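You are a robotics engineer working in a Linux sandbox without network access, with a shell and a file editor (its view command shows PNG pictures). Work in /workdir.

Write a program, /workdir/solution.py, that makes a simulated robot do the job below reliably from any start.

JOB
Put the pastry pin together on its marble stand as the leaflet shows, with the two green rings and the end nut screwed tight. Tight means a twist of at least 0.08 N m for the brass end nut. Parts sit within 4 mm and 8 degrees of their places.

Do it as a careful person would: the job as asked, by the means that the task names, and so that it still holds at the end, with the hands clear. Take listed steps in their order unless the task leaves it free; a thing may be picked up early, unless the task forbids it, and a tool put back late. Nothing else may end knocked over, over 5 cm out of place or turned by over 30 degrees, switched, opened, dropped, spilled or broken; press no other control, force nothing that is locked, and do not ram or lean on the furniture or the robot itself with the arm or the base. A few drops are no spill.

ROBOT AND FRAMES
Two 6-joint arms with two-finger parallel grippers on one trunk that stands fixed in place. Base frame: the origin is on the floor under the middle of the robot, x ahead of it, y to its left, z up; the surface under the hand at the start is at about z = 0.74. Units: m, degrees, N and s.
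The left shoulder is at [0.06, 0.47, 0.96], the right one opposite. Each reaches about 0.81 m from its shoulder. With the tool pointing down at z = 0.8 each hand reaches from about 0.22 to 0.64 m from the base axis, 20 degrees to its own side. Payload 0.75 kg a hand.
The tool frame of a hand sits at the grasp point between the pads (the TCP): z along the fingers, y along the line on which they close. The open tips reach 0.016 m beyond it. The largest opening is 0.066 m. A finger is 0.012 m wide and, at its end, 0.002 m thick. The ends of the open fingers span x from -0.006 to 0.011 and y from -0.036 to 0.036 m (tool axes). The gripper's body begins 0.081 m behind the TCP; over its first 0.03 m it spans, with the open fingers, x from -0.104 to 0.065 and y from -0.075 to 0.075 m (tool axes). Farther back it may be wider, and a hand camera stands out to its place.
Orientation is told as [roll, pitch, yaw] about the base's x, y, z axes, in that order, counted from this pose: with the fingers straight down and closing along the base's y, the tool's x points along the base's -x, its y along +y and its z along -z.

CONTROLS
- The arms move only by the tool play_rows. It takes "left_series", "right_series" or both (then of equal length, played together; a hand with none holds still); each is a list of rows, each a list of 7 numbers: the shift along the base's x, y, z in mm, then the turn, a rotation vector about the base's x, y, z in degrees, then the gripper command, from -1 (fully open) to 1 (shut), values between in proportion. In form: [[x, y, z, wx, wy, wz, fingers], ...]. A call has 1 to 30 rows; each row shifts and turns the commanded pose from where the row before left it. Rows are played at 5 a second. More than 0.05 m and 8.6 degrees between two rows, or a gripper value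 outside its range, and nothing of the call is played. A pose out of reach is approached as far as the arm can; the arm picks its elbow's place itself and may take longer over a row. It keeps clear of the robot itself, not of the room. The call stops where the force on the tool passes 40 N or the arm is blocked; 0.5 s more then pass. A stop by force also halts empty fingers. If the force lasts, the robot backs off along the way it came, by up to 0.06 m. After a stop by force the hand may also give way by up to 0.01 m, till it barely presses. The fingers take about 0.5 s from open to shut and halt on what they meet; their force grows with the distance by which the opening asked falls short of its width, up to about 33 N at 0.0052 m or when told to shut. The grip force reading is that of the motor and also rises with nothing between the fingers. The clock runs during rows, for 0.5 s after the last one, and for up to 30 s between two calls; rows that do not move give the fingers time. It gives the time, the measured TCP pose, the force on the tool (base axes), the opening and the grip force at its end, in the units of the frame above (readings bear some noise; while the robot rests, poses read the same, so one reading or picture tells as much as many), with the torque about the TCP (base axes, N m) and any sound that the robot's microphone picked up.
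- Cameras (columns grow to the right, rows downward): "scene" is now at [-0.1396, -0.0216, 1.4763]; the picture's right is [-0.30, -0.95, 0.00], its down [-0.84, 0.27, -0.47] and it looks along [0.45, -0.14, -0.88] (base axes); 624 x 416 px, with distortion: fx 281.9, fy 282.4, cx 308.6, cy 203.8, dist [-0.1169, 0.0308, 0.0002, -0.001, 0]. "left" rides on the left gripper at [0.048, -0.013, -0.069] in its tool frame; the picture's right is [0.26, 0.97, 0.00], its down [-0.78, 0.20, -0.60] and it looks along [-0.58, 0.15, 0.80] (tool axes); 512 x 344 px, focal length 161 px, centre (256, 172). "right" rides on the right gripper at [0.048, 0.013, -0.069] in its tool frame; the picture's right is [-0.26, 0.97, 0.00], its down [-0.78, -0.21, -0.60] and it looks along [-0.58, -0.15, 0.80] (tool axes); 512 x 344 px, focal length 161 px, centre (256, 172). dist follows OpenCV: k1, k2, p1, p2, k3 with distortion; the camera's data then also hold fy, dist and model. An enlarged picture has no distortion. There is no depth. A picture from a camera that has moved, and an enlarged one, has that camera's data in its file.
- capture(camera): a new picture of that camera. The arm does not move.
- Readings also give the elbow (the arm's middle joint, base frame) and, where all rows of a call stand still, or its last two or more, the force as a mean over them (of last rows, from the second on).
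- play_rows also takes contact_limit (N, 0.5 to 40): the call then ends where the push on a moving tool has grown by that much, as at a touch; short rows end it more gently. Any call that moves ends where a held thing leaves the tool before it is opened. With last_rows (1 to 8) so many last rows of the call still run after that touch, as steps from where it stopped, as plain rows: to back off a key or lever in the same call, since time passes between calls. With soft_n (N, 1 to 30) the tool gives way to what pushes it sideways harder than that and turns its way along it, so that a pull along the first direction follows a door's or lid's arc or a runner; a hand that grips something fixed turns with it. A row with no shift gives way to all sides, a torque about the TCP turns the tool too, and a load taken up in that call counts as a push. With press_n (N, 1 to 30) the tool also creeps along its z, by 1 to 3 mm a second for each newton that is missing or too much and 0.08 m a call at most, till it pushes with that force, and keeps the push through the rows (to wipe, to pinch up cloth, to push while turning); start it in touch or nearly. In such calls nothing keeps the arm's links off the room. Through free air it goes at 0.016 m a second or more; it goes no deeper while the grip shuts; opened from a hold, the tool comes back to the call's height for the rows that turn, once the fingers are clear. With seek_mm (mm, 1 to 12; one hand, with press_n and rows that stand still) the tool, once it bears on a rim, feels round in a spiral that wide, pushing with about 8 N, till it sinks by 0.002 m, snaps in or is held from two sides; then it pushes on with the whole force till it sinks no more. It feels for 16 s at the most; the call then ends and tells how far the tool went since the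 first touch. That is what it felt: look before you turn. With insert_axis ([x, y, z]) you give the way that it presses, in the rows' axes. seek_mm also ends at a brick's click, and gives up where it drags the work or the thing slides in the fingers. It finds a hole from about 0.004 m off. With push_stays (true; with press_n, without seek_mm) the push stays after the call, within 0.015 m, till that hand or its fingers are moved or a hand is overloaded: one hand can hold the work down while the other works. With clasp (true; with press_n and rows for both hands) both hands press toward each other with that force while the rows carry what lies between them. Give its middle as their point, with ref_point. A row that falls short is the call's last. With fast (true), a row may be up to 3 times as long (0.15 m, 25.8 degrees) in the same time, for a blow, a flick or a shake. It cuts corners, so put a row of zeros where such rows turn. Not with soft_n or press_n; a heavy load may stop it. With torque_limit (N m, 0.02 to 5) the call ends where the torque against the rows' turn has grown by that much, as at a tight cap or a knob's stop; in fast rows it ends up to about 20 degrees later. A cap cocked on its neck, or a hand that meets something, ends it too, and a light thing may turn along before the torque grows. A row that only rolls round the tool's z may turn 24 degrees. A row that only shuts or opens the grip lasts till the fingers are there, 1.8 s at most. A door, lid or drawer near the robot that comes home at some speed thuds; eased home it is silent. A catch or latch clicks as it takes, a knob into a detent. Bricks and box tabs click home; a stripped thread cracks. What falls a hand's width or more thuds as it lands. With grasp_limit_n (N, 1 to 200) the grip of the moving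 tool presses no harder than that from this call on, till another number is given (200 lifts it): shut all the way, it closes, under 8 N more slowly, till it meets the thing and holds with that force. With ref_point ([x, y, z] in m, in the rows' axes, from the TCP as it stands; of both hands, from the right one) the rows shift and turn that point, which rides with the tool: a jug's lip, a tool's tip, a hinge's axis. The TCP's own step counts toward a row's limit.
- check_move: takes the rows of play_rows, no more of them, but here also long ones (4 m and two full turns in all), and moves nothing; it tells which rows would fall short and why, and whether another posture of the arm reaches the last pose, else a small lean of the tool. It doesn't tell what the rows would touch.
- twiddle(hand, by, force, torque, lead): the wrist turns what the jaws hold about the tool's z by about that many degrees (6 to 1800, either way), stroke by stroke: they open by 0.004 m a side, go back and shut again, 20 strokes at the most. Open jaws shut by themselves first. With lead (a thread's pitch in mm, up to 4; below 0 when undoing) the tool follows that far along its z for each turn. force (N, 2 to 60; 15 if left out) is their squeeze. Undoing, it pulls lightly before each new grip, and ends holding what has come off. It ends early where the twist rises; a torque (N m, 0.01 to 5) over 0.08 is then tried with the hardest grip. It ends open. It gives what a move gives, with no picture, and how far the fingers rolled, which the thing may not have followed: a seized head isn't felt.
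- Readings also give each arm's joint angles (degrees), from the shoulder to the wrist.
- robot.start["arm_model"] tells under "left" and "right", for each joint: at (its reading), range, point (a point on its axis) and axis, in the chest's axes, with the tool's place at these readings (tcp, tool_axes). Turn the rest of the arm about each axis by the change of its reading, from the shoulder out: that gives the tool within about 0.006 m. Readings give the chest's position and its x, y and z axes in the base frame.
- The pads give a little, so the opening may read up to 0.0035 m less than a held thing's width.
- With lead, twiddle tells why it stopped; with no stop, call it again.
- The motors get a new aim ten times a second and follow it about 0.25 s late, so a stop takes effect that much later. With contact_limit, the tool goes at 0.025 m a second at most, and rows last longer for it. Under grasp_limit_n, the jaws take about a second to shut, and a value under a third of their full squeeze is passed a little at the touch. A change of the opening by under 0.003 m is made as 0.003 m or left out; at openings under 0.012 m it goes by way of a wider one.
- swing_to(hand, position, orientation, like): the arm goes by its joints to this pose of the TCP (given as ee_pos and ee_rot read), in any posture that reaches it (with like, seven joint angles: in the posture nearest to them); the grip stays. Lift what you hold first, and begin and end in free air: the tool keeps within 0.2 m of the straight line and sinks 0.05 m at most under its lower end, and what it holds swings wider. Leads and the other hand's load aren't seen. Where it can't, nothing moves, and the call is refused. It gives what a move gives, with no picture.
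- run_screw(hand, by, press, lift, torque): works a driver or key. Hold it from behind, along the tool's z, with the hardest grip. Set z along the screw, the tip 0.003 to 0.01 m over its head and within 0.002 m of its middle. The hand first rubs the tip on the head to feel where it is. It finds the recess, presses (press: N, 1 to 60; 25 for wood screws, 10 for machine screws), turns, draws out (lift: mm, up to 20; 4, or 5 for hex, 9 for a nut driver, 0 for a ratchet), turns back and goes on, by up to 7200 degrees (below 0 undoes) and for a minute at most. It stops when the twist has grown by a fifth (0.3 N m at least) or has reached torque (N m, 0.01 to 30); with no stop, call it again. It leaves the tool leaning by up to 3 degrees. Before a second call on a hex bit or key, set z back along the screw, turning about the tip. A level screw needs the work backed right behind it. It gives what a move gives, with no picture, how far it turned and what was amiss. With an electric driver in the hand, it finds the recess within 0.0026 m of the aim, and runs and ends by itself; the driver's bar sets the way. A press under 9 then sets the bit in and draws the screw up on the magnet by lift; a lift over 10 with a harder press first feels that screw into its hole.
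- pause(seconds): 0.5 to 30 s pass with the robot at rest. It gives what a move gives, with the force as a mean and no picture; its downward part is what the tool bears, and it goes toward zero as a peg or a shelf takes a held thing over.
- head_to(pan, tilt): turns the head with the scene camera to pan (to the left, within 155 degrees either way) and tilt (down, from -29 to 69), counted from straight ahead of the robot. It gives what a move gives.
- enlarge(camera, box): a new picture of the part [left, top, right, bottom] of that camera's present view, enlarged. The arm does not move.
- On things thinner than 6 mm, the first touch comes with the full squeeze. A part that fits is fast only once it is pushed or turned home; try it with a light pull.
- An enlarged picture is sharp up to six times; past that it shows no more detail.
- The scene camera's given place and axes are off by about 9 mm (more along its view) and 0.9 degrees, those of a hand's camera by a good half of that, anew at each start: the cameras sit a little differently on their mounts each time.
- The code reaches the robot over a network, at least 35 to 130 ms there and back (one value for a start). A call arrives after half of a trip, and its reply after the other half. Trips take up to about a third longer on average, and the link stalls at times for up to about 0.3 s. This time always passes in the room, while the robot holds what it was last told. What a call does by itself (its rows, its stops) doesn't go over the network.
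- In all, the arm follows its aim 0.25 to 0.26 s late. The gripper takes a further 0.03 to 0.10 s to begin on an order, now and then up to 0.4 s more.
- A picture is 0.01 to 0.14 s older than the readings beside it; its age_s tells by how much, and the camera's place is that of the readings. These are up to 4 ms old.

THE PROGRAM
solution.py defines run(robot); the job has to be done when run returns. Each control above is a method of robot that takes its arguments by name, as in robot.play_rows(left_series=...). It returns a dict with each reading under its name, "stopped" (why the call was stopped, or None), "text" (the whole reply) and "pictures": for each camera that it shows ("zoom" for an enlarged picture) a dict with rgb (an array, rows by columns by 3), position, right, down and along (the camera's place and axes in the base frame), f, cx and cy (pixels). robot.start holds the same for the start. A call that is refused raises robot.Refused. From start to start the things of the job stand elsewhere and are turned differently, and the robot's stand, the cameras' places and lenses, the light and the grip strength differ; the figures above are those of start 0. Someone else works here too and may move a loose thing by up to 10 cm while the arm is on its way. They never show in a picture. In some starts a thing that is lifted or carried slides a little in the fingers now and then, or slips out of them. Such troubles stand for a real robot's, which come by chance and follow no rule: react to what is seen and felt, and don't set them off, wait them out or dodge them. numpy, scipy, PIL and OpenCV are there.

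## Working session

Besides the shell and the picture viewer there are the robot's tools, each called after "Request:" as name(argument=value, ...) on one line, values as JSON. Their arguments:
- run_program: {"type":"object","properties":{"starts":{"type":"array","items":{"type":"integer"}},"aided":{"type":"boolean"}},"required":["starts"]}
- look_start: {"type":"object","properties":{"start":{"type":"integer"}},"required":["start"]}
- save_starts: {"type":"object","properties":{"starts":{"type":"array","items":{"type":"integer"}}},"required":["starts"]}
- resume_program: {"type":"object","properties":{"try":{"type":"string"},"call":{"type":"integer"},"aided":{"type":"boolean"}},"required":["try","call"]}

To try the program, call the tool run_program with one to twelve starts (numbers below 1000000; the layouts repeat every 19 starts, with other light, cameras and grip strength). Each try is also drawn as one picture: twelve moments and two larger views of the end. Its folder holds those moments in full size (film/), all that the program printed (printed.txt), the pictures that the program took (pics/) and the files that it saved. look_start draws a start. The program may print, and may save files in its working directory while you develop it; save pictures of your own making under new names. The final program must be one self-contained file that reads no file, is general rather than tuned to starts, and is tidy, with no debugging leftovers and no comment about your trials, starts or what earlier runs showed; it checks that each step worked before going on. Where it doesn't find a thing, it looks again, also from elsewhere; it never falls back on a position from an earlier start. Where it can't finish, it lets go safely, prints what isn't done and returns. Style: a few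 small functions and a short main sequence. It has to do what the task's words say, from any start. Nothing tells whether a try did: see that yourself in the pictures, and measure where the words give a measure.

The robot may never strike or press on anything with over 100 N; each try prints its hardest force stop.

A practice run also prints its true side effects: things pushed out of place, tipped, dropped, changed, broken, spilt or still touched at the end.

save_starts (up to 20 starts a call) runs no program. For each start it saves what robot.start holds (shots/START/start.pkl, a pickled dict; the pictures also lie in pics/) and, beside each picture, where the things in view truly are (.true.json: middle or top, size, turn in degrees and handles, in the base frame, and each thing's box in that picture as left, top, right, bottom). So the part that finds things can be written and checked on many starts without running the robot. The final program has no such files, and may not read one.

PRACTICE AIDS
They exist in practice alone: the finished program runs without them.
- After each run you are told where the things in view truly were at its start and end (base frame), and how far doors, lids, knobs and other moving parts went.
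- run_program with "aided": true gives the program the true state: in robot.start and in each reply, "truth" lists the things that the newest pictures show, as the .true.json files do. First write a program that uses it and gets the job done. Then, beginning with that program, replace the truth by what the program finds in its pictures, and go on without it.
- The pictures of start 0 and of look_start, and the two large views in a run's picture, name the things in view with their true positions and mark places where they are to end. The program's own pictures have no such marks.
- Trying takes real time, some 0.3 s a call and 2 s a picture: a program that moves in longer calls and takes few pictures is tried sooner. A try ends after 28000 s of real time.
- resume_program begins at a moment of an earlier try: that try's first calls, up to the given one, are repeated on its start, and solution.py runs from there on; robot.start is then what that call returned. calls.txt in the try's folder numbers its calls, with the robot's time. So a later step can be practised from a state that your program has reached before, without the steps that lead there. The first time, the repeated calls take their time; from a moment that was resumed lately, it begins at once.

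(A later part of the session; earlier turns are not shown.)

Request:
run_program(starts=[2008,1002,2006,2011], aided=true)

```text
start 2008: the program ran to its end; ended at 1244 s after 629 calls; force stops 0; side effects: none; picture: runs/065_start2008/film.png
truly, at the start (base frame, m): marble pin stand middle [0.568, -0.005, 0.762], turned 99.0 degrees; pin barrel middle [0.466, 0.035, 0.781], turned -179.0 degrees; green gauge ring middle [0.542, 0.11, 0.744], turned 89.0 degrees; green gauge ring middle [0.486, -0.217, 0.744], turned -167.0 degrees; handled axle middle [0.399, -0.017, 0.766], turned 87.0 degrees; loose pin handle middle [0.452, 0.235, 0.775], turned -152.0 degrees; brass end nut middle [0.362, 0.23, 0.749], turned 49.0 degrees; notched rest middle [0.437, -0.016, 0.754], turned -89.0 degrees; orange gauge ring middle [0.575, -0.195, 0.744], turned -90.0 degrees; tamarind ball middle [0.49, 0.367, 0.755], turned -97.0 degrees; orange gauge ring middle [0.575, 0.265, 0.744], turned -90.0 degrees; pastry pin leaflet middle [0.747, -0.033, 0.873], turned -94.0 degrees
truly, at the end (base frame, m): marble pin stand middle [0.569, -0.006, 0.762], turned 99.0 degrees; pin barrel middle [0.569, -0.007, 0.79], turned 1.0 degrees; green gauge ring middle [0.555, 0.077, 0.789], turned -171.0 degrees; green gauge ring middle [0.583, -0.09, 0.789], turned -171.0 degrees; handled axle middle [0.569, -0.002, 0.789], turned 9.0 degrees; loose pin handle middle [0.548, 0.117, 0.788], turned -171.0 degrees; brass end nut middle [0.541, 0.16, 0.789], turned -170.0 degrees; short divider middle [0.402, 0.625, 0.759], turned -90.0 degrees; coconut tart middle [0.49, 0.443, 0.751], turned -97.0 degrees; short divider middle [0.431, 0.625, 0.759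], turned -90.0 degrees; tamarind ball middle [0.49, 0.367, 0.755], turned -97.0 degrees; short divider middle [0.46, 0.625, 0.759], turned -90.0 degrees; divider rack middle [0.46, 0.625, 0.747], turned -90.0 degrees; long divider middle [0.489, 0.625, 0.759], turned -90.0 degrees; long divider middle [0.518, 0.625, 0.759], turned -90.0 degrees; coconut drop middle [0.575, 0.443, 0.754], turned -90.0 degrees
r -0.022 [22.0, 22.3, 25.0, 24.3] [-3.9 13.5 -0.7  0.7 -0.1  0.6] 
40 50 0 before [ 0.04 -0.05] end [0.06 0.32] after [-0.    0.15] mean 0.191 over 0.041 [22.0, 22.0, 25.0, 24.0] [-3.8 13.9 -0.8  0.8 -0.1  0.6] stand 1.0 barrel 0.0 axle 3.9 loose 125.8 brass 169.3
41 50 0 before [ 0.04 -0.17] end [0.01 0.27] after [-0.06  0.1 ] mean 0.140 over -0.009 [22.1, 21.5, 25.0, 24.0] [-3.9 13.6 -0.7  0.7 -0.1  0.6] 
42 50 0 before [-0.   -0.04] end [0.04 0.2 ] after [-0.01  0.2 ] mean 0.119 over -0.029 [21.8, 22.1, 25.0, 24.0] [-4.  13.5 -0.7  0.7 -0.1  0.6] 
43 50 0 before [-0.02 -0.2 ] end [0.03 0.24] after [0.02 0.21] mean 0.132 over -0.016 [22.6, 22.4, 25.0, 24.0] [-3.9 13.5 -0.7  0.7 -0.1  0.6] 
44 50 0 before [ 0.03 -0.15] end [0.14 0.49] after [0.01 0.08] mean 0.313 over 0.165 [21.7, 22.4, 25.0, 24.0] [-4.  13.5 -0.7  0.8 -0.2  0.5] stand 1.0 barrel 0.0 axle 4.9 loose 125.6 brass 170.3
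45 50 0 before [ 0.04 -0.2 ] end [0.18 0.37] after [0.09 0.19] mean 0.277 over 0.127 [21.9, 22.2, 25.0, 24.0] [-4.  13.3 -0.7  0.8 -0.3  0.4] 
46 50 0 before [ 0.05 -0.17] end [0.21 0.47] after [0.06 0.2 ] mean 0.340 over 0.190 [22.3, 21.8, 25.0, 24.0] [-3.9 13.2 -0.8  0.8 -0.3  0.5] 
47 50 0 before [ 0.06 -0.14] end [0.22 0.46] after [0.08 0.17] mean 0.336 over 0.186 [21.9, 22.1, 25.0, 24.0] [-3.8 13.4 -0.8  0.8 -0.2  0.5] 
48 50 0 before [0.15 0.06] end [0.2  0.44] after [0.11 0.04] mean 0.318 over 0.167 [21.9, 21.7, 25.0, 24.0] [-3.9 13.3 -0.9  0.8 -0.2  0.5] stand 1.0 barrel 0.0 axle 4.9 loose 125.6 brass 170.3
49 50 0 before [ 0.03 -0.28] end [0.2  0.41] after [ 0.1  -0.06] mean 0.308 over 0.155 [22.2, 22.1, 25.0, 24.0] [-3.9 13.4 -0.9  0.8 -0.2  0.5] 
50 50 0 before [0.13 0.14] end [0.21 0.46] after [0.1  0.21] mean 0.335 over 0.180 [21.5, 22.2, 25.0, 24.0] [-3.8 13.4 -0.8  0.8 -0.3  0.4] 
51 50 0 before [ 0.12 -0.01] end [0.18 0.48] after [ 0.06 -0.09] mean 0.334 over 0.177 [22.2, 22.0, 25.0, 24.0] [-3.9 13.4 -0.9  0.8 -0.2  0.5] 
52 50 0 before [ 0.05 -0.2 ] end [0.16 0.44] after [ 0.08 -0.14] mean 0.298 over 0.142 [22.7, 21.8, 25.0, 24.0] [-3.8 13.6 -1.   0.9 -0.3  0.4] stand 1.0 barrel 0.0 axle 3.9 loose 125.8 brass 169.3
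53 50 0 before [ 0.14 -0.03] end [0.15 0.26] after [ 0.07 -0.09] mean 0.201 over 0.044 [21.9, 22.3, 25.0, 24.0] [-3.9 13.5 -1.   0.9 -0.3  0.4] 
54 50 0 before [ 0.03 -0.25] end [0.19 0.48] after [ 0.08 -0.14] mean 0.337 over 0.179 [22.1, 21.8, 25.0, 24.0] [-3.9 13.5 -1.   0.8 -0.1  0.6] 
limit
The pin is together; the nut took a twist of 0.00 N m.

start 1002: the program ran to its end; ended at 1241 s after 610 calls; force stops 0; side effects: none; picture: runs/065_start1002/film.png
truly, at the start (base frame, m): marble pin stand middle [0.466, 0.027, 0.762], turned -84.0 degrees; pin barrel middle [0.362, 0.078, 0.781], turned -177.0 degrees; green gauge ring middle [0.409, -0.093, 0.744], turned -85.0 degrees; green gauge ring middle [0.35, -0.197, 0.744], turned 74.0 degrees; handled axle middle [0.296, 0.026, 0.766], turned 88.0 degrees; loose pin handle middle [0.305, 0.294, 0.775], turned -99.0 degrees; brass end nut middle [0.427, 0.156, 0.749], turned 10.0 degrees; orange gauge ring middle [0.475, -0.195, 0.744], turned -90.0 degrees; orange gauge ring middle [0.475, 0.265, 0.744], turned -90.0 degrees; notched rest middle [0.334, 0.027, 0.754], turned -88.0 degrees; tamarind ball middle [0.39, 0.367, 0.755], turned -97.0 degrees; coconut tart middle [0.475, 0.367, 0.751], turned -90.0 degrees; coconut tart middle [0.39, 0.443, 0.751], turned -97.0 degrees; pink coconut square middle [0.56, 0.367, 0.754], turned -83.0 degrees; coconut drop middle [0.475, 0.443, 0.754], turned -90.0 degrees; pastry pin leaflet middle [0.665, 0.051, 0.873], turned -81.0 degrees
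truly, at the end (base frame, m): marble pin stand middle [0.466, 0.027, 0.762], turned -84.0 degrees; pin barrel middle [0.466, 0.026, 0.79], turned 6.0 degrees; green gauge ring middle [0.475, -0.058, 0.789], turned -174.0 degrees; green gauge ring middle [0.458, 0.11, 0.789], turned -174.0 degrees; handled axle middle [0.466, 0.03, 0.789], turned -174.0 degrees; loose pin handle middle [0.453, 0.151, 0.788], turned 6.0 degrees; brass end nut middle [0.448, 0.194, 0.789], turned 6.0 degrees; coconut tart middle [0.39, 0.443, 0.751], turned -97.0 degrees; tamarind ball middle [0.39, 0.367, 0.755], turned -97.0 degrees; short divider middle [0.302, 0.625, 0.759], turned -90.0 degrees; short divider middle [0.331, 0.625, 0.759], turned -90.0 degrees; short divider middle [0.36, 0.625, 0.759], turned -90.0 degrees; coconut drop middle [0.475, 0.443, 0.754], turned -90.0 degrees; long divider middle [0.389, 0.625, 0.759], turned -90.0 degrees; divider rack middle [0.36, 0.625, 0.747], turned -90.0 degrees; long divider middle [0.418, 0.625, 0.759], turned -90.0 degrees
 ] mean 0.190 over -0.004 [22.3, 22.1, 25.2, 23.9] [-0.6  6.2 -0.2 -0.1  0.4  0.3] 
28 70 0 before [0.01 0.  ] end [0.01 0.28] after [0.02 0.21] mean 0.145 over -0.048 [22.3, 22.2, 25.2, 23.9] [-0.5  6.3 -0.2 -0.1  0.4  0.3] stand 1.0 barrel 0.0 axle 3.0 loose 125.7 brass 169.0
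29 70 0 before [ 0.03 -0.19] end [0.04 0.27] after [ 0.03 -0.02] mean 0.155 over -0.036 [21.7, 21.7, 25.2, 23.9] [-0.6  6.4 -0.3 -0.   0.3  0.2] 
30 70 0 before [-0.    0.03] end [0.06 0.29] after [-0.01  0.25] mean 0.174 over -0.017 [22.1, 22.2, 25.2, 23.9] [-0.8  5.8 -0.3 -0.   0.4  0.3] 
31 70 0 before [ 0.02 -0.11] end [0.05 0.29] after [-0.06  0.21] mean 0.171 over -0.020 [22.2, 22.2, 25.2, 23.9] [-0.8  5.8 -0.2 -0.1  0.4  0.2] 
32 70 0 before [-0.01 -0.19] end [0.2  0.55] after [0.03 0.23] mean 0.372 over 0.181 [22.4, 22.2, 25.2, 24.1] [-0.8  6.  -0.3 -0.   0.3  0.1] stand 1.0 barrel 0.0 axle 4.0 loose 125.7 brass 169.9
33 70 0 before [0.16 0.12] end [0.19 0.53] after [0.1  0.18] mean 0.356 over 0.165 [21.9, 22.0, 25.2, 24.1] [-0.7  6.1 -0.3  0.   0.2  0.1] 
34 70 0 before [ 0.08 -0.15] end [0.27 0.48] after [0.08 0.24] mean 0.372 over 0.180 [22.4, 21.9, 25.2, 24.1] [-0.8  5.8 -0.3  0.   0.2  0.1] 
35 70 0 before [0.19 0.11] end [0.23 0.56] after [0.08 0.07] mean 0.393 over 0.199 [22.0, 21.7, 25.2, 24.1] [-0.6  6.2 -0.2 -0.   0.2  0.1] 
36 70 0 before [ 0.06 -0.07] end [0.23 0.51] after [0.11 0.28] mean 0.370 over 0.175 [22.2, 21.9, 25.2, 24.1] [-0.8  6.  -0.3 -0.   0.2  0.1] stand 1.0 barrel 0.0 axle 4.0 loose 125.7 brass 169.9
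37 70 0 before [0.21 0.1 ] end [0.25 0.56] after [0.11 0.23] mean 0.402 over 0.205 [22.5, 21.8, 25.2, 24.1] [-0.7  6.  -0.3  0.1  0.1  0.1] 
38 70 0 before [ 0.09 -0.11] end [0.24 0.35] after [ 0.08 -0.02] mean 0.294 over 0.097 [22.1, 22.5, 25.2, 24.1] [-1.1  5.7 -0.2  0.   0.1 -0. ] 
39 70 0 before [0.18 0.07] end [0.23 0.49] after [0.12 0.24] mean 0.362 over 0.165 [22.1, 22.0, 25.2, 24.1] [-0.9  5.9 -0.2  0.   0.2  0.1] 
40 70 0 before [ 0.15 -0.05] end [0.19 0.54] after [0.09 0.23] mean 0.367 over 0.168 [22.6, 21.3, 25.2, 23.9] [-0.9  6.  -0.2 -0.   0.2  0.1] stand 1.0 barrel 0.0 axle 4.0 loose 125.7 brass 169.9
41 70 0 before [ 0.11 -0.03] end [0.24 0.52] after [0.08 0.26] mean 0.377 over 0.177 [21.8, 21.8, 25.2, 24.1] [-1.   6.  -0.2  0.   0.1 -0. ] 
42 70 0 before [0.1  0.03] end [0.2 0.5] after [0.1  0.21] mean 0.352 over 0.151 [21.7, 22.5, 25.2, 24.1] [-0.7  6.4 -0.1 -0.   0.2  0.1] 
limit
The pin is together; the nut took a twist of 0.00 N m.

start 2006: the program ran to its end; ended at 1170 s after 548 calls; force stops 0; side effects: none; picture: runs/065_start2006/film.png
truly, at the start (base frame, m): marble pin stand middle [0.473, -0.015, 0.762], turned -91.0 degrees; pin barrel middle [0.388, 0.011, 0.781], turned 180.0 degrees; green gauge ring middle [0.492, -0.164, 0.744], turned -72.0 degrees; green gauge ring middle [0.307, -0.31, 0.744], turned -132.0 degrees; handled axle middle [0.319, -0.038, 0.766], turned 85.0 degrees; loose pin handle middle [0.4, 0.18, 0.775], turned -62.0 degrees; brass end nut middle [0.486, 0.127, 0.749], turned -176.0 degrees; orange gauge ring middle [0.475, -0.245, 0.744], turned -90.0 degrees; notched rest middle [0.357, -0.039, 0.754], turned -91.0 degrees; orange gauge ring middle [0.475, 0.215, 0.744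], turned -90.0 degrees; tamarind ball middle [0.39, 0.317, 0.755], turned -97.0 degrees; coconut tart middle [0.475, 0.317, 0.751], turned -90.0 degrees; pastry pin leaflet middle [0.673, 0.009, 0.873], turned -86.0 degrees; coconut tart middle [0.39, 0.393, 0.751], turned -97.0 degrees; pink coconut square middle [0.56, 0.317, 0.754], turned -83.0 degrees; coconut drop middle [0.475, 0.393, 0.754], turned -90.0 degrees
truly, at the end (base frame, m): marble pin stand middle [0.473, -0.015, 0.762], turned -90.0 degrees; pin barrel middle [0.473, -0.016, 0.79], turned -23.0 degrees; green gauge ring middle [0.472, -0.101, 0.789], turned 0.0 degrees; green gauge ring middle [0.473, 0.068, 0.789], turned 0.0 degrees; handled axle middle [0.473, -0.012, 0.789], turned 180.0 degrees; loose pin handle middle [0.473, 0.109, 0.788], turned 180.0 degrees; brass end nut middle [0.474, 0.153, 0.789], turned 0.0 degrees; short divider middle [0.302, 0.575, 0.759], turned -90.0 degrees; short divider middle [0.331, 0.575, 0.759], turned -90.0 degrees; short divider middle [0.36, 0.575, 0.759], turned -90.0 degrees; coconut tart middle [0.39, 0.393, 0.751], turned -97.0 degrees; long divider middle [0.389, 0.575, 0.759], turned -90.0 degrees; divider rack middle [0.36, 0.575, 0.747], turned -90.0 degrees; long divider middle [0.418, 0.575, 0.759], turned -90.0 degrees; tamarind ball middle [0.39, 0.317, 0.755], turned -97.0 degrees; coconut drop middle [0.475, 0.393, 0.754], turned -90.0 degrees
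02 0.16] mean 0.150 over -0.010 [33.1, 33.1, 24.9, 24.0] [ 0.4 13.5 -1.9  0.5  0.2  0.3] 
22 85 0 before [ 0.05 -0.17] end [0.05 0.28] after [-0.04  0.16] mean 0.166 over 0.003 [33.4, 32.6, 24.9, 23.8] [ 0.6 13.8 -1.9  0.5  0.2  0.3] 
23 85 0 before [0.03 0.07] end [0.01 0.27] after [-0.02 -0.16] mean 0.140 over -0.020 [32.9, 32.8, 24.9, 23.8] [ 0.5 13.6 -1.8  0.5  0.2  0.3] 
24 85 0 before [0.04 0.08] end [0.06 0.32] after [-0.    0.17] mean 0.192 over 0.029 [33.4, 33.4, 24.9, 23.8] [ 0.2 13.4 -1.9  0.5  0.2  0.2] stand 1.0 barrel 0.0 axle 4.0 loose 125.0 brass 169.0
25 85 0 before [ 0.04 -0.2 ] end [-0.    0.26] after [0.03 0.17] mean 0.130 over -0.029 [32.8, 33.0, 24.9, 24.0] [ 0.5 13.7 -1.9  0.5  0.2  0.3] 
26 85 0 before [ 0.07 -0.07] end [0.18 0.51] after [0.09 0.16] mean 0.347 over 0.183 [33.0, 33.4, 25.0, 24.0] [ 0.8 14.  -1.8  0.5 -0.1  0.2] 
27 85 0 before [ 0.09 -0.03] end [0.27 0.53] after [0.11 0.16] mean 0.402 over 0.236 [33.0, 33.4, 25.0, 24.0] [ 0.8 13.8 -1.8  0.5 -0.2  0.1] 
28 85 0 before [0.2  0.02] end [0.24 0.52] after [0.1  0.18] mean 0.380 over 0.211 [33.0, 33.2, 25.0, 24.0] [ 0.6 13.5 -1.7  0.5 -0.2  0.1] stand 1.0 barrel 0.0 axle 4.0 loose 125.0 brass 169.0
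29 85 0 before [0.12 0.09] end [0.21 0.53] after [0.11 0.17] mean 0.369 over 0.198 [32.9, 32.9, 25.0, 24.0] [ 0.7 13.5 -1.7  0.5 -0.2  0.1] 
30 85 0 before [0.08 0.08] end [0.22 0.54] after [0.11 0.2 ] mean 0.381 over 0.209 [32.5, 33.3, 25.0, 24.0] [ 0.7 13.6 -1.7  0.5 -0.2  0.1] 
31 85 0 before [ 0.08 -0.25] end [0.22 0.53] after [0.1  0.18] mean 0.374 over 0.200 [33.0, 33.1, 25.0, 24.0] [ 0.8 13.5 -1.6  0.5 -0.2  0.1] 
32 85 0 before [0.11 0.05] end [0.21 0.52] after [0.07 0.13] mean 0.364 over 0.190 [33.3, 33.1, 25.0, 24.0] [ 0.8 13.7 -1.7  0.5 -0.2  0.1] stand 1.0 barrel 0.0 axle 4.0 loose 125.0 brass 169.0
33 85 0 before [0.09 0.1 ] end [0.25 0.54] after [0.1  0.26] mean 0.393 over 0.218 [32.4, 32.9, 25.0, 24.0] [ 0.8 13.6 -1.6  0.5 -0.2  0.1] 
34 85 0 before [0.08 0.13] end [0.24 0.53] after [0.06 0.22] mean 0.386 over 0.211 [32.6, 33.4, 25.0, 24.0] [ 0.7 13.4 -1.6  0.5 -0.1  0.1] 
35 85 0 before [0.17 0.16] end [0.29 0.51] after [0.1  0.23] mean 0.400 over 0.224 [33.1, 33.1, 25.0, 24.0] [ 0.2 13.1 -1.5  0.5 -0.2 -0. ] 
36 85 0 before [ 0.03 -0.26] end [0.22 0.56] after [0.08 0.16] mean 0.388 over 0.211 [32.9, 33.0, 25.0, 24.0] [ 0.6 13.7 -1.6  0.5 -0.2  0.1] stand 1.0 barrel 0.0 axle 4.0 loose 125.0 brass 169.0
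limit
The pin is together; the nut took a twist of 0.00 N m.

start 2011: the program ran to its end; ended at 1199 s after 579 calls; force stops 0; side effects: none; picture: runs/065_start2011/film.png
truly, at the start (base frame, m): marble pin stand middle [0.51, 0.004, 0.762], turned -92.0 degrees; pin barrel middle [0.422, -0.028, 0.781], turned -179.0 degrees; green gauge ring middle [0.526, -0.207, 0.744], turned -86.0 degrees; green gauge ring middle [0.359, -0.321, 0.744], turned -109.0 degrees; handled axle middle [0.355, -0.079, 0.766], turned 87.0 degrees; loose pin handle middle [0.449, 0.202, 0.775], turned -141.0 degrees; brass end nut middle [0.389, 0.168, 0.749], turned -24.0 degrees; notched rest middle [0.393, -0.079, 0.754], turned -89.0 degrees; tamarind ball middle [0.44, 0.267, 0.755], turned -97.0 degrees; orange gauge ring middle [0.525, 0.165, 0.744], turned -90.0 degrees; coconut tart middle [0.525, 0.267, 0.751], turned -90.0 degrees; coconut tart middle [0.44, 0.343, 0.751], turned -97.0 degrees; coconut drop middle [0.525, 0.343, 0.754], turned -90.0 degrees; pink coconut square middle [0.61, 0.267, 0.754], turned -83.0 degrees; pastry pin leaflet middle [0.679, -0.075, 0.873], turned -90.0 degrees
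truly, at the end (base frame, m): marble pin stand middle [0.511, 0.003, 0.762], turned -92.0 degrees; pin barrel middle [0.511, 0.004, 0.79], turned -2.0 degrees; green gauge ring middle [0.508, -0.08, 0.789], turned 178.0 degrees; green gauge ring middle [0.514, 0.089, 0.789], turned 178.0 degrees; handled axle middle [0.511, 0.009, 0.789], turned 178.0 degrees; loose pin handle middle [0.515, 0.13, 0.788], turned 178.0 degrees; brass end nut middle [0.516, 0.174, 0.789], turned -2.0 degrees; short divider middle [0.352, 0.525, 0.759], turned -90.0 degrees; short divider middle [0.381, 0.525, 0.759], turned -90.0 degrees; short divider middle [0.41, 0.525, 0.759], turned -90.0 degrees; long divider middle [0.439, 0.525, 0.759], turned -90.0 degrees; divider rack middle [0.41, 0.525, 0.747], turned -90.0 degrees; long divider middle [0.468, 0.525, 0.759], turned -90.0 degrees; coconut tart middle [0.44, 0.343, 0.751], turned -97.0 degrees; tamarind ball middle [0.44, 0.267, 0.755], turned -97.0 degrees; coconut drop middle [0.525, 0.343, 0.754], turned -90.0 degrees
 mean 0.180 over 0.000 [23.3, 22.8, 25.1, 23.9] [ 0.8  9.1 -0.6 -0.2 -0.3  0.4] 
28 75 0 before [-0.02 -0.11] end [0.01 0.35] after [-0.02  0.26] mean 0.182 over 0.001 [23.1, 23.5, 25.1, 23.9] [ 0.6  8.7 -0.6 -0.3 -0.3  0.4] stand 2.0 barrel 0.0 axle 5.0 loose 126.0 brass 170.1
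29 75 0 before [-0.01 -0.22] end [0.08 0.4 ] after [-0.    0.02] mean 0.241 over 0.059 [23.3, 23.0, 25.1, 24.2] [ 0.7  8.9 -0.5 -0.3 -0.3  0.4] 
30 75 0 before [ 0.03 -0.1 ] end [0.09 0.43] after [ 0.07 -0.05] mean 0.263 over 0.080 [22.8, 23.4, 25.1, 23.9] [ 0.7  8.7 -0.4 -0.3 -0.4  0.3] 
31 75 0 before [-0.    0.03] end [0.13 0.47] after [0.06 0.13] mean 0.302 over 0.118 [22.7, 22.7, 25.1, 23.9] [ 0.6  8.6 -0.5 -0.2 -0.5  0.3] 
32 75 0 before [ 0.07 -0.12] end [0.16 0.38] after [0.07 0.23] mean 0.273 over 0.090 [22.9, 22.6, 25.1, 23.9] [ 0.9  9.2 -0.6 -0.2 -0.5  0.3] stand 2.0 barrel 0.0 axle 5.0 loose 126.0 brass 170.0
33 75 0 before [0.15 0.1 ] end [0.18 0.46] after [0.1  0.04] mean 0.318 over 0.134 [22.9, 23.0, 25.1, 23.9] [ 0.8  8.8 -0.4 -0.2 -0.5  0.3] 
34 75 0 before [ 0.04 -0.08] end [0.18 0.48] after [0.1  0.19] mean 0.326 over 0.142 [23.0, 23.1, 25.1, 23.9] [ 0.9  9.1 -0.5 -0.2 -0.6  0.3] 
35 75 0 before [ 0.08 -0.2 ] end [0.19 0.41] after [ 0.13 -0.  ] mean 0.302 over 0.117 [23.2, 22.8, 25.1, 23.9] [ 0.8  8.7 -0.4 -0.2 -0.5  0.3] 
36 75 0 before [0.17 0.03] end [0.2  0.39] after [0.1  0.21] mean 0.296 over 0.110 [23.1, 23.4, 25.1, 23.9] [ 0.9  8.5 -0.4 -0.3 -0.5  0.3] stand 2.0 barrel 0.0 axle 5.0 loose 126.0 brass 170.0
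37 75 0 before [0.16 0.03] end [0.2  0.47] after [0.1  0.19] mean 0.336 over 0.150 [22.8, 23.1, 25.1, 23.9] [ 1.   8.9 -0.6 -0.2 -0.5  0.2] 
38 75 0 before [-0.02 -0.29] end [0.23 0.47] after [0.11 0.11] mean 0.349 over 0.163 [23.1, 23.1, 25.1, 23.9] [ 1.   9.1 -0.7 -0.2 -0.5  0.2] 
39 75 0 before [ 0.08 -0.09] end [0.14 0.41] after [0.04 0.24] mean 0.271 over 0.084 [22.6, 23.1, 25.1, 23.9] [ 0.7  8.3 -0.6 -0.2 -0.6  0.2] 
40 75 0 before [ 0.04 -0.21] end [0.16 0.42] after [0.04 0.24] mean 0.292 over 0.103 [23.3, 23.1, 25.1, 23.9] [ 1.   8.7 -0.7 -0.2 -0.5  0.2] stand 2.0 barrel 0.0 axle 5.0 loose 126.0 brass 170.0
41 75 0 before [ 0.06 -0.19] end [0.21 0.44] after [0.08 0.16] mean 0.327 over 0.136 [22.4, 23.3, 25.1, 23.9] [ 1.2  9.1 -0.8 -0.2 -0.5  0.3] 
42 75 0 before [0.12 0.05] end [0.13 0.23] after [0.06 0.11] mean 0.182 over -0.007 [22.8, 23.2, 25.1, 23.9] [ 1.1  8.9 -0.7 -0.2 -0.5  0.2] 
limit
The pin is together; the nut took a twist of 0.00 N m.
```

```bash
cd /workdir && cp final_v2.py solution.py && cut -c1-200 runs/065_start2008/printed.txt; echo; cut -c1-120 runs/065_start2011/printed.txt | head -32; grep -n . runs/064_start2008/calls.txt | sed -n 330,470p | awk '{printf "%s %s %s | ", $1,$2,$4} END{print ""}' | sed 's/[0-9]*://g'
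```

```text
1 50 2.5 before [0.02 0.02] end [0.07 0.28] after [ 0.05 -0.1 ] mean 0.174 over 0.000 [22.3, 22.2, 25.9, 24.0] [0. 0. 0. 0. 0. 0.] 
2 50 2.5 before [ 0.06 -0.21] end [0.08 0.28] after [ 0.03 -0.13] mean 0.180 over 0.003 [22.4, 22.7, 25.9, 24.0] [-0.1 -0.2  0.   0.   0.   0. ] 
3 50 2.5 before [ 0.04 -0.01] end [0.08 0.26] after [ 0.02 -0.16] mean 0.170 over -0.004 [22.1, 21.7, 25.9, 24.0] [-0.2 -0.3 -0.1 -0.1  0.1  0.1] 
4 50 2.5 before [ 0.04 -0.15] end [0.04 0.24] after [0.03 0.15] mean 0.140 over -0.032 [21.9, 21.9, 25.9, 24.0] [-0.1 -0.1 -0.1 -0.1  0.1  0.1] stand -5.1 barrel 0.0 axle 5.1 loose 125.8 brass 176.6
5 50 2.5 before [ 0.03 -0.18] end [0.05 0.28] after [-0.01  0.19] mean 0.165 over -0.005 [22.1, 21.8, 25.9, 24.0] [-0.2  0.  -0.2 -0.   0.1  0.1] 
6 50 2.5 before [ 0.06 -0.02] end [0.03 0.26] after [0.03 0.18] mean 0.146 over -0.022 [22.2, 22.3, 25.9, 24.3] [-0.2  0.2 -0.3 -0.   0.1  0.1] 
7 50 2.5 before [ 0.03 -0.15] end [0.04 0.25] after [ 0.02 -0.02] mean 0.145 over -0.021 [21.9, 21.6, 25.6, 24.0] [-0.1  0.3 -0.3 -0.   0.1  0.1] 
8 50 2.5 before [-0.01 -0.21] end [0.04 0.26] after [0.05 0.16] mean 0.153 over -0.006 [21.6, 21.9, 25.6, 24.0] [-0.   0.4 -0.3  0.   0.1  0.1] stand -5.1 barrel 0.0 axle 5.1 loose 125.9 brass 176.6
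9 50 2.5 before [ 0.01 -0.2 ] end [0.07 0.23] after [0.   0.02] mean 0.150 over -0.003 [22.2, 21.9, 25.6, 24.0] [-0.   0.5 -0.4  0.   0.1  0.1] 
10 50 2.5 before [ 0.06 -0.  ] end [0.12 0.24] after [ 0.04 -0.05] mean 0.184 over 0.025 [21.9, 22.1, 25.3, 24.0] [-0.1  0.5 -0.7  0.2  0.   0. ] 
11 50 0 before [-0.04 -0.12] end [0.1  0.26] after [ 0.02 -0.09] mean 0.178 over 0.013 [22.0, 22.5, 25.0, 24.3] [-3.9 13.2 -0.9  0.9 -0.3  0.4] 
12 50 0 before [0.1  0.05] end [0.06 0.29] after [0.03 0.09] mean 0.176 over 0.009 [22.2, 22.4, 25.0, 24.0] [-3.7 13.3 -0.9  0.8 -0.2  0.5] stand 1.0 barrel 0.0 axle -1.2 loose 124.6 brass 169.3
13 50 0 before [ 0.07 -0.18] end [0.04 0.24] after [0.04 0.08] mean 0.141 over -0.024 [22.3, 22.2, 25.0, 24.0] [-3.7 13.2 -0.9  0.8 -0.2  0.5] 
14 50 0 before [ 0.08 -0.14] end [0.05 0.24] after [ 0.   -0.08] mean 0.141 over -0.018 [21.9, 22.4, 25.0, 24.0] [-3.6 13.2 -0.8  0.8 -0.2  0.5] 
15 50 0 before [ 0.04 -0.03] end [0.03 0.27] after [-0.    0.23] mean 0.149 over -0.004 [21.5, 22.0, 25.0, 24.0] [-3.5 13.3 -0.8  0.8 -0.1  0.6] 
16 50 0 before [0.03 0.09] end [0.05 0.24] after [0.   0.19] mean 0.146 over -0.005 [22.1, 22.3, 25.0, 24.3] [-3.9 13.  -0.9  0.8 -0.1  0.6] stand 1.2 barrel 0.0 axle -1.0 loose 125.8 brass 169.5
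17 50 0 before [-0.06 -0.2 ] end [0.01 0.09] after [-0.01 -0.03] mean 0.049 over -0.101 [22.0, 22.2, 25.0, 24.0] [-3.7 13.5 -0.9  0.8 -0.1  0.6] 
18 50 0 before [ 0.04 -0.17] end [0.01 0.3 ] after [ 0.01 -0.08] mean 0.159 over 0.007 [21.6, 22.2, 25.0, 24.0] [-3.8 13.7 -0.9  0.8 -0.1  0.6] 
19 50 0 before [-0.   -0.03] end [0.01 0.2 ] after [-0.04  0.21] mean 0.107 over -0.043 [22.2, 22.0, 25.0, 24.0] [-3.9 13.3 -0.8  0.7 -0.1  0.6] 
20 50 0 before [ 0.07 -0.17] end [0.08 0.29] after [-0.01 -0.11] mean 0.183 over 0.032 [21.5, 22.8, 25.0, 24.3] [-3.9 13.5 -0.8  0.7 -0.1  0.6] stand 0.2 barrel 0.0 axle -0.0 loose 124.8 brass 169.5
21 50 0 before [ 0.01 -0.17] end [0.07 0.05] after [-0.05  0.21] mean 0.061 over -0.088 [21.8, 21.9, 25.0, 24.0] [-3.9 13.6 -0.8  0.8 -0.1  0.6] 
22 50 0 before [-0.02 -0.17] end [0.1  0.23] after [-0.01  0.23] mean 0.165 over 0.013 [22.1, 21.4, 25.0, 24.0] [-4.1 13.4 -1.   0.8 -0.1  0.6] 
23 50 0 before [ 0.03 -0.09] end [0.03 0.28] after [-0.01  0.04] mean 0.156 over 0.003 [21.4, 21.6, 25.0, 24.0] [-3.7 13.7 -0.8  0.8 -0.1  0.6] 
24 50 0 before [ 0.05 -0.15] end [0.03 0.24] after [-0.    0.21] mean 0.137 over -0.014 [22.3, 21.9, 25.0, 24.0] [-3.8 13.5 -0.8  0.7 -0.1  0.6] stand -0.0 barrel 0.0 axle -0.0 loose 124.6 brass 169.3
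25 50 0 before [-0.01 -0.17] end [0.03 0.27] after [ 0.02 -0.1 ] mean 0.148 over -0.002 [22.3, 22.3, 25.0, 24.3] [-3.8 13.4 -0.8  0.7 -0.1  0.6] 
26 50 0 before [0.06 0.11] end [0.05 0.28] after [0.01 0.13] mean 0.167 over 0.016 [21.8, 21.9, 25.0, 24.0] [-3.7 13.6 -0.8  0.8 -0.1  0.6] 
27 50 0 before [ 0.03 -0.  ] end [0.04 0.22] after [0.01 0.19] mean 0.127 over -0.023 [22.0, 22.2, 25.0, 24.0] [-3.8 13.5 -0.9  0.8 -0.1  0.6] 
28 50 0 before [0.05 0.05] end [0.02 0.24] after [0.02 0.19] mean 0.133 over -0.017 [21.3, 22.4, 25.0, 24.0] [-3.8 13.3 -0.8  0.7 -0.1  0.6] stand -0.0 barrel 0.0 axle 1.0 loose 124.6 brass 169.3
29 50 0 before [-0.   -0.15] end [0.01 0.22] after [-0.03  0.22] mean 0.114 over -0.035 [21.9, 22.7, 25.0, 24.0] [-3.6 13.6 -0.8  0.8 -0.1  0.6] 
30 50 0 before [ 0.01 -0.13] end [0.09 0.24] after [-0.01 -0.13] mean 0.163 over 0.013 [21.9, 21.6, 25.0, 24.3] [-3.8 13.3 -0.8  0.7 -0.1  0.6] 
31 50 0 before [ 0.05 -0.06] end [0.03 0.18] after [-0.02  0.21] mean 0.107 over -0.043 [22.7, 21.9, 25.0, 24.0] [-3.8 13.2 -0.9  0.7 -0.1  0.6] 
32 50 0 before [ 0.03 -0.16] end [0.04 0.23] after [0.   0.17] mean 0.135 over -0.014 [22.1, 21.7, 25.0, 24.0] [-3.7 13.5 -0.8  0.7 -0.1  0.6] stand -0.0 barrel 0.0 axle 2.0 loose 124.6 brass 169.3
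33 50 0 before [ 0.08 -0.12] end [0.01 0.31] after [-0.01  0.17] mean 0.157 over 0.008 [21.9, 22.2, 25.0, 24.0] [-3.7 13.5 -0.8  0.7 -0.1  0.6] 
34 50 0 before [ 0.08 -0.15] end [0.06 0.28] after [-0.03  0.05] mean 0.167 over 0.018 [22.0, 22.4, 25.0, 24.0] [-3.6 13.5 -0.8  0.7 -0.1  0.6] 
35 50 0 before [ 0.  -0.1] end [0.05 0.23] after [ 0.02 -0.05] mean 0.141 over -0.008 [22.0, 21.5, 25.0, 24.3] [-3.8 13.3 -0.8  0.7 -0.1  0.6] 
36 50 0 before [ 0.05 -0.17] end [0.06 0.28] after [-0.02  0.18] mean 0.170 over 0.020 [21.9, 21.6, 25.0, 24.0] [-3.7 13.5 -0.8  0.7 -0.1  0.6] stand 1.0 barrel 0.0 axle 3.0 loose 125.8 brass 170.3
37 50 0 before [ 0.03 -0.22] end [0.1  0.25] after [-0.01  0.2 ] mean 0.178 over 0.028 [21.8, 22.3, 25.0, 24.0] [-3.8 13.8 -0.8  0.8 -0.1  0.6] 
38 50 0 before [ 0.06 -0.07] end [0.03 0.22] after [0.02 0.09] mean 0.128 over -0.022 [21.6, 22.4, 25.0, 24.0] [-3.9 13.5 -0.6  0.7 -0.1  0.6] 
39 50 0 before [ 0.03 -0.14] end [0.04 0.22] after [ 0.02 -0.03] mean 0.127 over -0.022 [22.0, 22.3, 25.0, 24.3] [-3.9 13.5 -0.7  0.7 -0.1  0.6] 
40 50 0 before [ 0.04 -0.05] end [0.06 0.32] after [-0.    0.15] mean 0.191 over 0.041 [22.0, 22.0, 25.0, 24.0] [-3.8 13.9 -0.8  0.8 -0.1  0.6] stand 1.0 barrel 0.0 axle 3.9 loose 125.8 brass 169.3
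41 50 0 before [ 0.04 -0.17] end [0.01 0.27] after [-0.06  0.1 ] mean 0.140 over -0.009 [22.1, 21.5, 25.0, 24.0] [-3.9 13.6 -0.7  0.7 -0.1  0.6] 
42 50 0 before [-0.   -0.04] end [0.04 0.2 ] after [-0.01  0.2 ] mean 0.119 over -0.029 [21.8, 22.1, 25.0, 24.0] [-4.  13.5 -0.7  0.7 -0.1  0.6] 
43 50 0 before [-0.02 -0.2 ] end [0.03 0.24] after [0.02 0.21] mean 0.132 over -0.016 [22.6, 22.4, 25.0, 24.0] [-3.9 13.5 -0.7  0.7 -0.1  0.6] 
44 50 0 before [ 0.03 -0.15] end [0.14 0.49] after [0.01 0.08] mean 0.313 over 0.165 [21.7, 22.4, 25.0, 24.0] [-4.  13.5 -0.7  0.8 -0.2  0.5] stand 1.0 barrel 0.0 axle 4.9 loose 125.6 brass 170.3
45 50 0 before [ 0.04 -0.2 ] end [0.18 0.37] after [0.09 0.19] mean 0.277 over 0.127 [21.9, 22.2, 25.0, 24.0] [-4.  13.3 -0.7  0.8 -0.3  0.4] 
46 50 0 before [ 0.05 -0.17] end [0.21 0.47] after [0.06 0.2 ] mean 0.340 over 0.190 [22.3, 21.8, 25.0, 24.0] [-3.9 13.2 -0.8  0.8 -0.3  0.5] 
47 50 0 before [ 0.06 -0.14] end [0.22 0.46] after [0.08 0.17] mean 0.336 over 0.186 [21.9, 22.1, 25.0, 24.0] [-3.8 13.4 -0.8  0.8 -0.2  0.5] 
48 50 0 before [0.15 0.06] end [0.2  0.44] after [0.11 0.04] mean 0.318 over 0.167 [21.9, 21.7, 25.0, 24.0] [-3.9 13.3 -0.9  0.8 -0.2  0.5] stand 1.0 barrel 0.0 axle 4.9 loose 125.6 brass 170.3
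49 50 0 before [ 0.03 -0.28] end [0.2  0.41] after [ 0.1  -0.06] mean 0.308 over 0.155 [22.2, 22.1, 25.0, 24.0] [-3.9 13.4 -0.9  0.8 -0.2  0.5] 
50 50 0 before [0.13 0.14] end [0.21 0.46] after [0.1  0.21] mean 0.335 over 0.180 [21.5, 22.2, 25.0, 24.0] [-3.8 13.4 -0.8  0.8 -0.3  0.4] 
51 50 0 before [ 0.12 -0.01] end [0.18 0.48] after [ 0.06 -0.09] mean 0.334 over 0.177 [22.2, 22.0, 25.0, 24.0] [-3.9 13.4 -0.9  0.8 -0.2  0.5] 
52 50 0 before [ 0.05 -0.2 ] end [0.16 0.44] after [ 0.08 -0.14] mean 0.298 over 0.142 [22.7, 21.8, 25.0, 24.0] [-3.8 13.6 -1.   0.9 -0.3  0.4] stand 1.0 barrel 0.0 axle 3.9 loose 125.8 brass 169.3
53 50 0 before [ 0.14 -0.03] end [0.15 0.26] after [ 0.07 -0.09] mean 0.201 over 0.044 [21.9, 22.3, 25.0, 24.0] [-3.9 13.5 -1.   0.9 -0.3  0.4] 
54 50 0 before [ 0.03 -0.25] end [0.19 0.48] after [ 0.08 -0.14] mean 0.337 over 0.179 [22.1, 21.8, 25.0, 24.0] [-3.9 13.5 -1.   0.8 -0.1  0.6] 
limit
The pin is together; the nut took a twist of 0.00 N m.

1 75 2.5 before [0.14 0.01] end [0.13 0.28] after [0.08 0.21] mean 0.206 over 0.000 [22.7, 23.1, 25.1, 24.2] [0. 0. 0. 0
2 75 2.5 before [ 0.06 -0.1 ] end [0.08 0.28] after [-0.03 -0.02] mean 0.184 over -0.011 [22.8, 22.8, 25.1, 24.2] [ 0.4 
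3 75 2.5 before [ 0.03 -0.21] end [0.06 0.3 ] after [-0.01 -0.06] mean 0.183 over -0.001 [23.0, 22.8, 25.1, 23.9] [ 0.4 
4 75 2.5 before [ 0.02 -0.1 ] end [0.06 0.32] after [0.02 0.17] mean 0.187 over 0.002 [23.0, 23.0, 25.1, 23.9] [ 0.2 -0.
5 75 2.5 before [-0.01 -0.14] end [0.08 0.35] after [-0.01  0.14] mean 0.212 over 0.025 [23.4, 22.8, 25.1, 24.2] [ 0.1  
6 75 2.5 before [ 0.01 -0.03] end [0.07 0.32] after [0.01 0.33] mean 0.195 over 0.004 [23.3, 23.1, 25.1, 24.2] [-0.1 -0.
7 75 0 before [-0.18 -0.17] end [0.1  0.33] after [0.02 0.04] mean 0.212 over 0.017 [22.8, 23.4, 25.1, 23.9] [-0.   9.2 
8 75 0 before [ 0.03 -0.1 ] end [0.09 0.29] after [ 0.03 -0.08] mean 0.192 over -0.001 [23.1, 22.8, 25.1, 23.9] [ 0.1  9
9 75 0 before [ 0.05 -0.15] end [0.07 0.3 ] after [0.04 0.23] mean 0.186 over -0.007 [23.3, 23.0, 25.1, 24.2] [ 0.   9.5
10 75 0 before [0.08 0.03] end [0.   0.33] after [-0.05  0.25] mean 0.167 over -0.022 [23.5, 23.4, 25.1, 23.9] [ 0.3  9.
11 75 0 before [-0.01 -0.05] end [0.03 0.31] after [-0.01 -0.04] mean 0.171 over -0.016 [22.8, 22.8, 25.1, 23.9] [ 0.6  
12 75 0 before [-0.02 -0.09] end [0.03 0.3 ] after [-0.04  0.27] mean 0.168 over -0.018 [22.7, 23.2, 25.1, 24.2] [ 0.4  
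13 75 0 before [-0.03 -0.12] end [0.06 0.25] after [-0.03  0.08] mean 0.154 over -0.032 [22.8, 23.5, 25.1, 23.9] [ 0.   
14 75 0 before [ 0.01 -0.1 ] end [0.07 0.28] after [ 0.02 -0.07] mean 0.173 over -0.012 [23.3, 22.9, 25.1, 23.9] [ 0.3  
15 75 0 before [ 0.01 -0.09] end [0.06 0.35] after [0.01 0.11] mean 0.200 over 0.014 [23.0, 22.4, 25.1, 24.2] [ 0.6  9.1
16 75 0 before [ 0.01 -0.07] end [0.02 0.32] after [-0.02  0.25] mean 0.172 over -0.013 [23.1, 23.0, 25.1, 24.2] [ 0.2  
17 75 0 before [-0.01 -0.2 ] end [0.08 0.29] after [0.03 0.22] mean 0.185 over 0.000 [23.1, 23.5, 25.1, 23.9] [ 0.3  8.5
18 75 0 before [ 0.05 -0.19] end [0.02 0.26] after [-0.01  0.24] mean 0.140 over -0.045 [23.3, 22.6, 25.1, 23.9] [ 0.3  
19 75 0 before [ 0.01 -0.08] end [0.02 0.32] after [0.03 0.26] mean 0.168 over -0.015 [22.9, 23.0, 25.1, 24.2] [ 0.8  9.
20 75 0 before [ 0.02 -0.14] end [0.02 0.32] after [0.01 0.02] mean 0.171 over -0.012 [23.3, 22.8, 25.1, 23.9] [ 0.6  8.
21 75 0 before [ 0.02 -0.05] end [0.05 0.37] after [0.   0.18] mean 0.207 over 0.023 [22.4, 23.1, 25.1, 23.9] [ 1.   9.5
22 75 0 before [-0.01  0.03] end [0.06 0.33] after [-0.02  0.21] mean 0.191 over 0.007 [22.6, 23.0, 25.1, 24.2] [ 0.8  9
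23 75 0 before [ 0.01 -0.07] end [-0.    0.19] after [ 0.01 -0.08] mean 0.093 over -0.091 [22.9, 23.0, 25.1, 24.2] [ 0.6
24 75 0 before [0.03 0.05] end [0.02 0.32] after [-0.01 -0.12] mean 0.169 over -0.014 [23.0, 22.9, 25.1, 23.9] [ 0.5  8.
25 75 0 before [-0.02 -0.17] end [0.03 0.32] after [0.02 0.22] mean 0.175 over -0.008 [23.0, 22.7, 25.1, 23.9] [ 0.9  9.
26 75 0 before [ 0.01 -0.09] end [0.02 0.3 ] after [-0.01  0.18] mean 0.158 over -0.021 [23.2, 22.8, 25.1, 24.2] [ 0.7  
27 75 0 before [ 0.04 -0.05] end [0.04 0.32] after [0.   0.23] mean 0.180 over 0.000 [23.3, 22.8, 25.1, 23.9] [ 0.8  9.1
28 75 0 before [-0.02 -0.11] end [0.01 0.35] after [-0.02  0.26] mean 0.182 over 0.001 [23.1, 23.5, 25.1, 23.9] [ 0.6  8
29 75 0 before [-0.01 -0.22] end [0.08 0.4 ] after [-0.    0.02] mean 0.241 over 0.059 [23.3, 23.0, 25.1, 24.2] [ 0.7  8
30 75 0 before [ 0.03 -0.1 ] end [0.09 0.43] after [ 0.07 -0.05] mean 0.263 over 0.080 [22.8, 23.4, 25.1, 23.9] [ 0.7  8
31 75 0 before [-0.    0.03] end [0.13 0.47] after [0.06 0.13] mean 0.302 over 0.118 [22.7, 22.7, 25.1, 23.9] [ 0.6  8.6
32 75 0 before [ 0.07 -0.12] end [0.16 0.38] after [0.07 0.23] mean 0.273 over 0.090 [22.9, 22.6, 25.1, 23.9] [ 0.9  9.2
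330 618.8 play_rows | 331 621.0 play_rows | 332 627.1 play_rows | 333 628.0 swing_to | 334 630.2 play_rows | 335 636.9 play_rows | 336 637.7 swing_to | 337 637.8 enlarge | 338 638.0 enlarge | 339 638.5 enlarge | 340 640.4 play_rows | 341 647.0 play_rows | 342 647.2 enlarge | 343 649.2 play_rows | 344 649.4 enlarge | 345 651.4 play_rows | 346 653.3 play_rows | 347 654.2 play_rows | 348 655.1 play_rows | 349 656.5 play_rows | 350 661.1 play_rows | 351 663.8 play_rows | 352 663.9 enlarge | 353 667.5 play_rows | 354 667.6 enlarge | 355 669.2 play_rows | 356 670.6 play_rows | 357 671.5 play_rows | 358 672.9 play_rows | 359 677.4 play_rows | 360 677.5 enlarge | 361 679.5 play_rows | 362 679.6 enlarge | 363 681.6 play_rows | 364 683.0 play_rows | 365 685.3 play_rows | 366 692.0 play_rows | 367 692.1 enlarge | 368 694.2 play_rows | 369 694.3 enlarge | 370 696.6 play_rows | 371 697.8 play_rows | 372 697.9 enlarge | 373 700.7 play_rows | 374 701.6 play_rows | 375 702.8 play_rows | 376 706.0 play_rows | 377 707.5 play_rows | 378 710.7 play_rows | 379 712.1 play_rows | 380 715.3 play_rows | 381 716.8 play_rows | 382 720.0 play_rows | 383 721.4 play_rows | 384 724.6 play_rows | 385 726.1 play_rows | 386 729.3 play_rows | 387 730.7 play_rows | 388 734.0 play_rows | 389 735.4 play_rows | 390 738.6 play_rows | 391 740.1 play_rows | 392 743.3 play_rows | 393 744.8 play_rows | 394 748.0 play_rows | 395 749.4 play_rows | 396 752.6 play_rows | 397 754.1 play_rows | 398 757.3 play_rows | 399 758.7 play_rows | 400 762.0 play_rows | 401 763.4 play_rows | 402 766.6 play_rows | 403 768.0 play_rows | 404 771.2 play_rows | 405 772.7 play_rows | 406 775.9 play_rows | 407 777.3 play_rows | 408 780.6 play_rows | 409 781.8 play_rows | 410 785.0 play_rows | 411 786.5 play_rows | 412 789.7 play_rows | 413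 791.1 play_rows | 414 794.4 play_rows | 415 794.5 enlarge | 416 796.9 play_rows | 417 797.0 enlarge | 418 800.5 play_rows | 419 802.3 play_rows | 420 803.1 play_rows | 421 804.6 play_rows | 422 807.8 play_rows | 423 809.2 play_rows | 424 812.5 play_rows | 425 813.7 play_rows | 426 814.5 play_rows | 427 816.0 play_rows | 428 819.2 play_rows | 429 820.6 play_rows | 430 823.9 play_rows | 431 825.5 play_rows | 432 826.5 play_rows | 433 827.9 play_rows | 434 831.1 play_rows | 435 832.5 play_rows | 436 835.8 play_rows | 437 837.2 play_rows | 438 840.4 play_rows | 439 841.9 play_rows | 440 845.1 play_rows | 441 846.5 play_rows | 442 849.8 play_rows | 443 851.2 play_rows | 444 854.4 play_rows | 445 855.9 play_rows | 446 859.1 play_rows | 447 860.5 play_rows | 448 863.8 play_rows | 449 865.2 play_rows | 450 868.4 play_rows | 451 869.8 play_rows | 452 873.1 play_rows | 453 874.5 play_rows | 454 877.7 play_rows | 455 879.2 play_rows | 456 882.4 play_rows | 457 883.8 play_rows | 458 887.1 play_rows | 459 888.5 play_rows | 460 891.8 play_rows | 461 893.2 play_rows | 462 896.4 play_rows | 463 897.8 play_rows | 464 901.0 play_rows | 465 902.5 play_rows | 466 905.7 play_rows | 467 907.2 play_rows | 468 910.4 play_rows | 469 911.8 play_rows | 470 915.0 play_rows | 
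```

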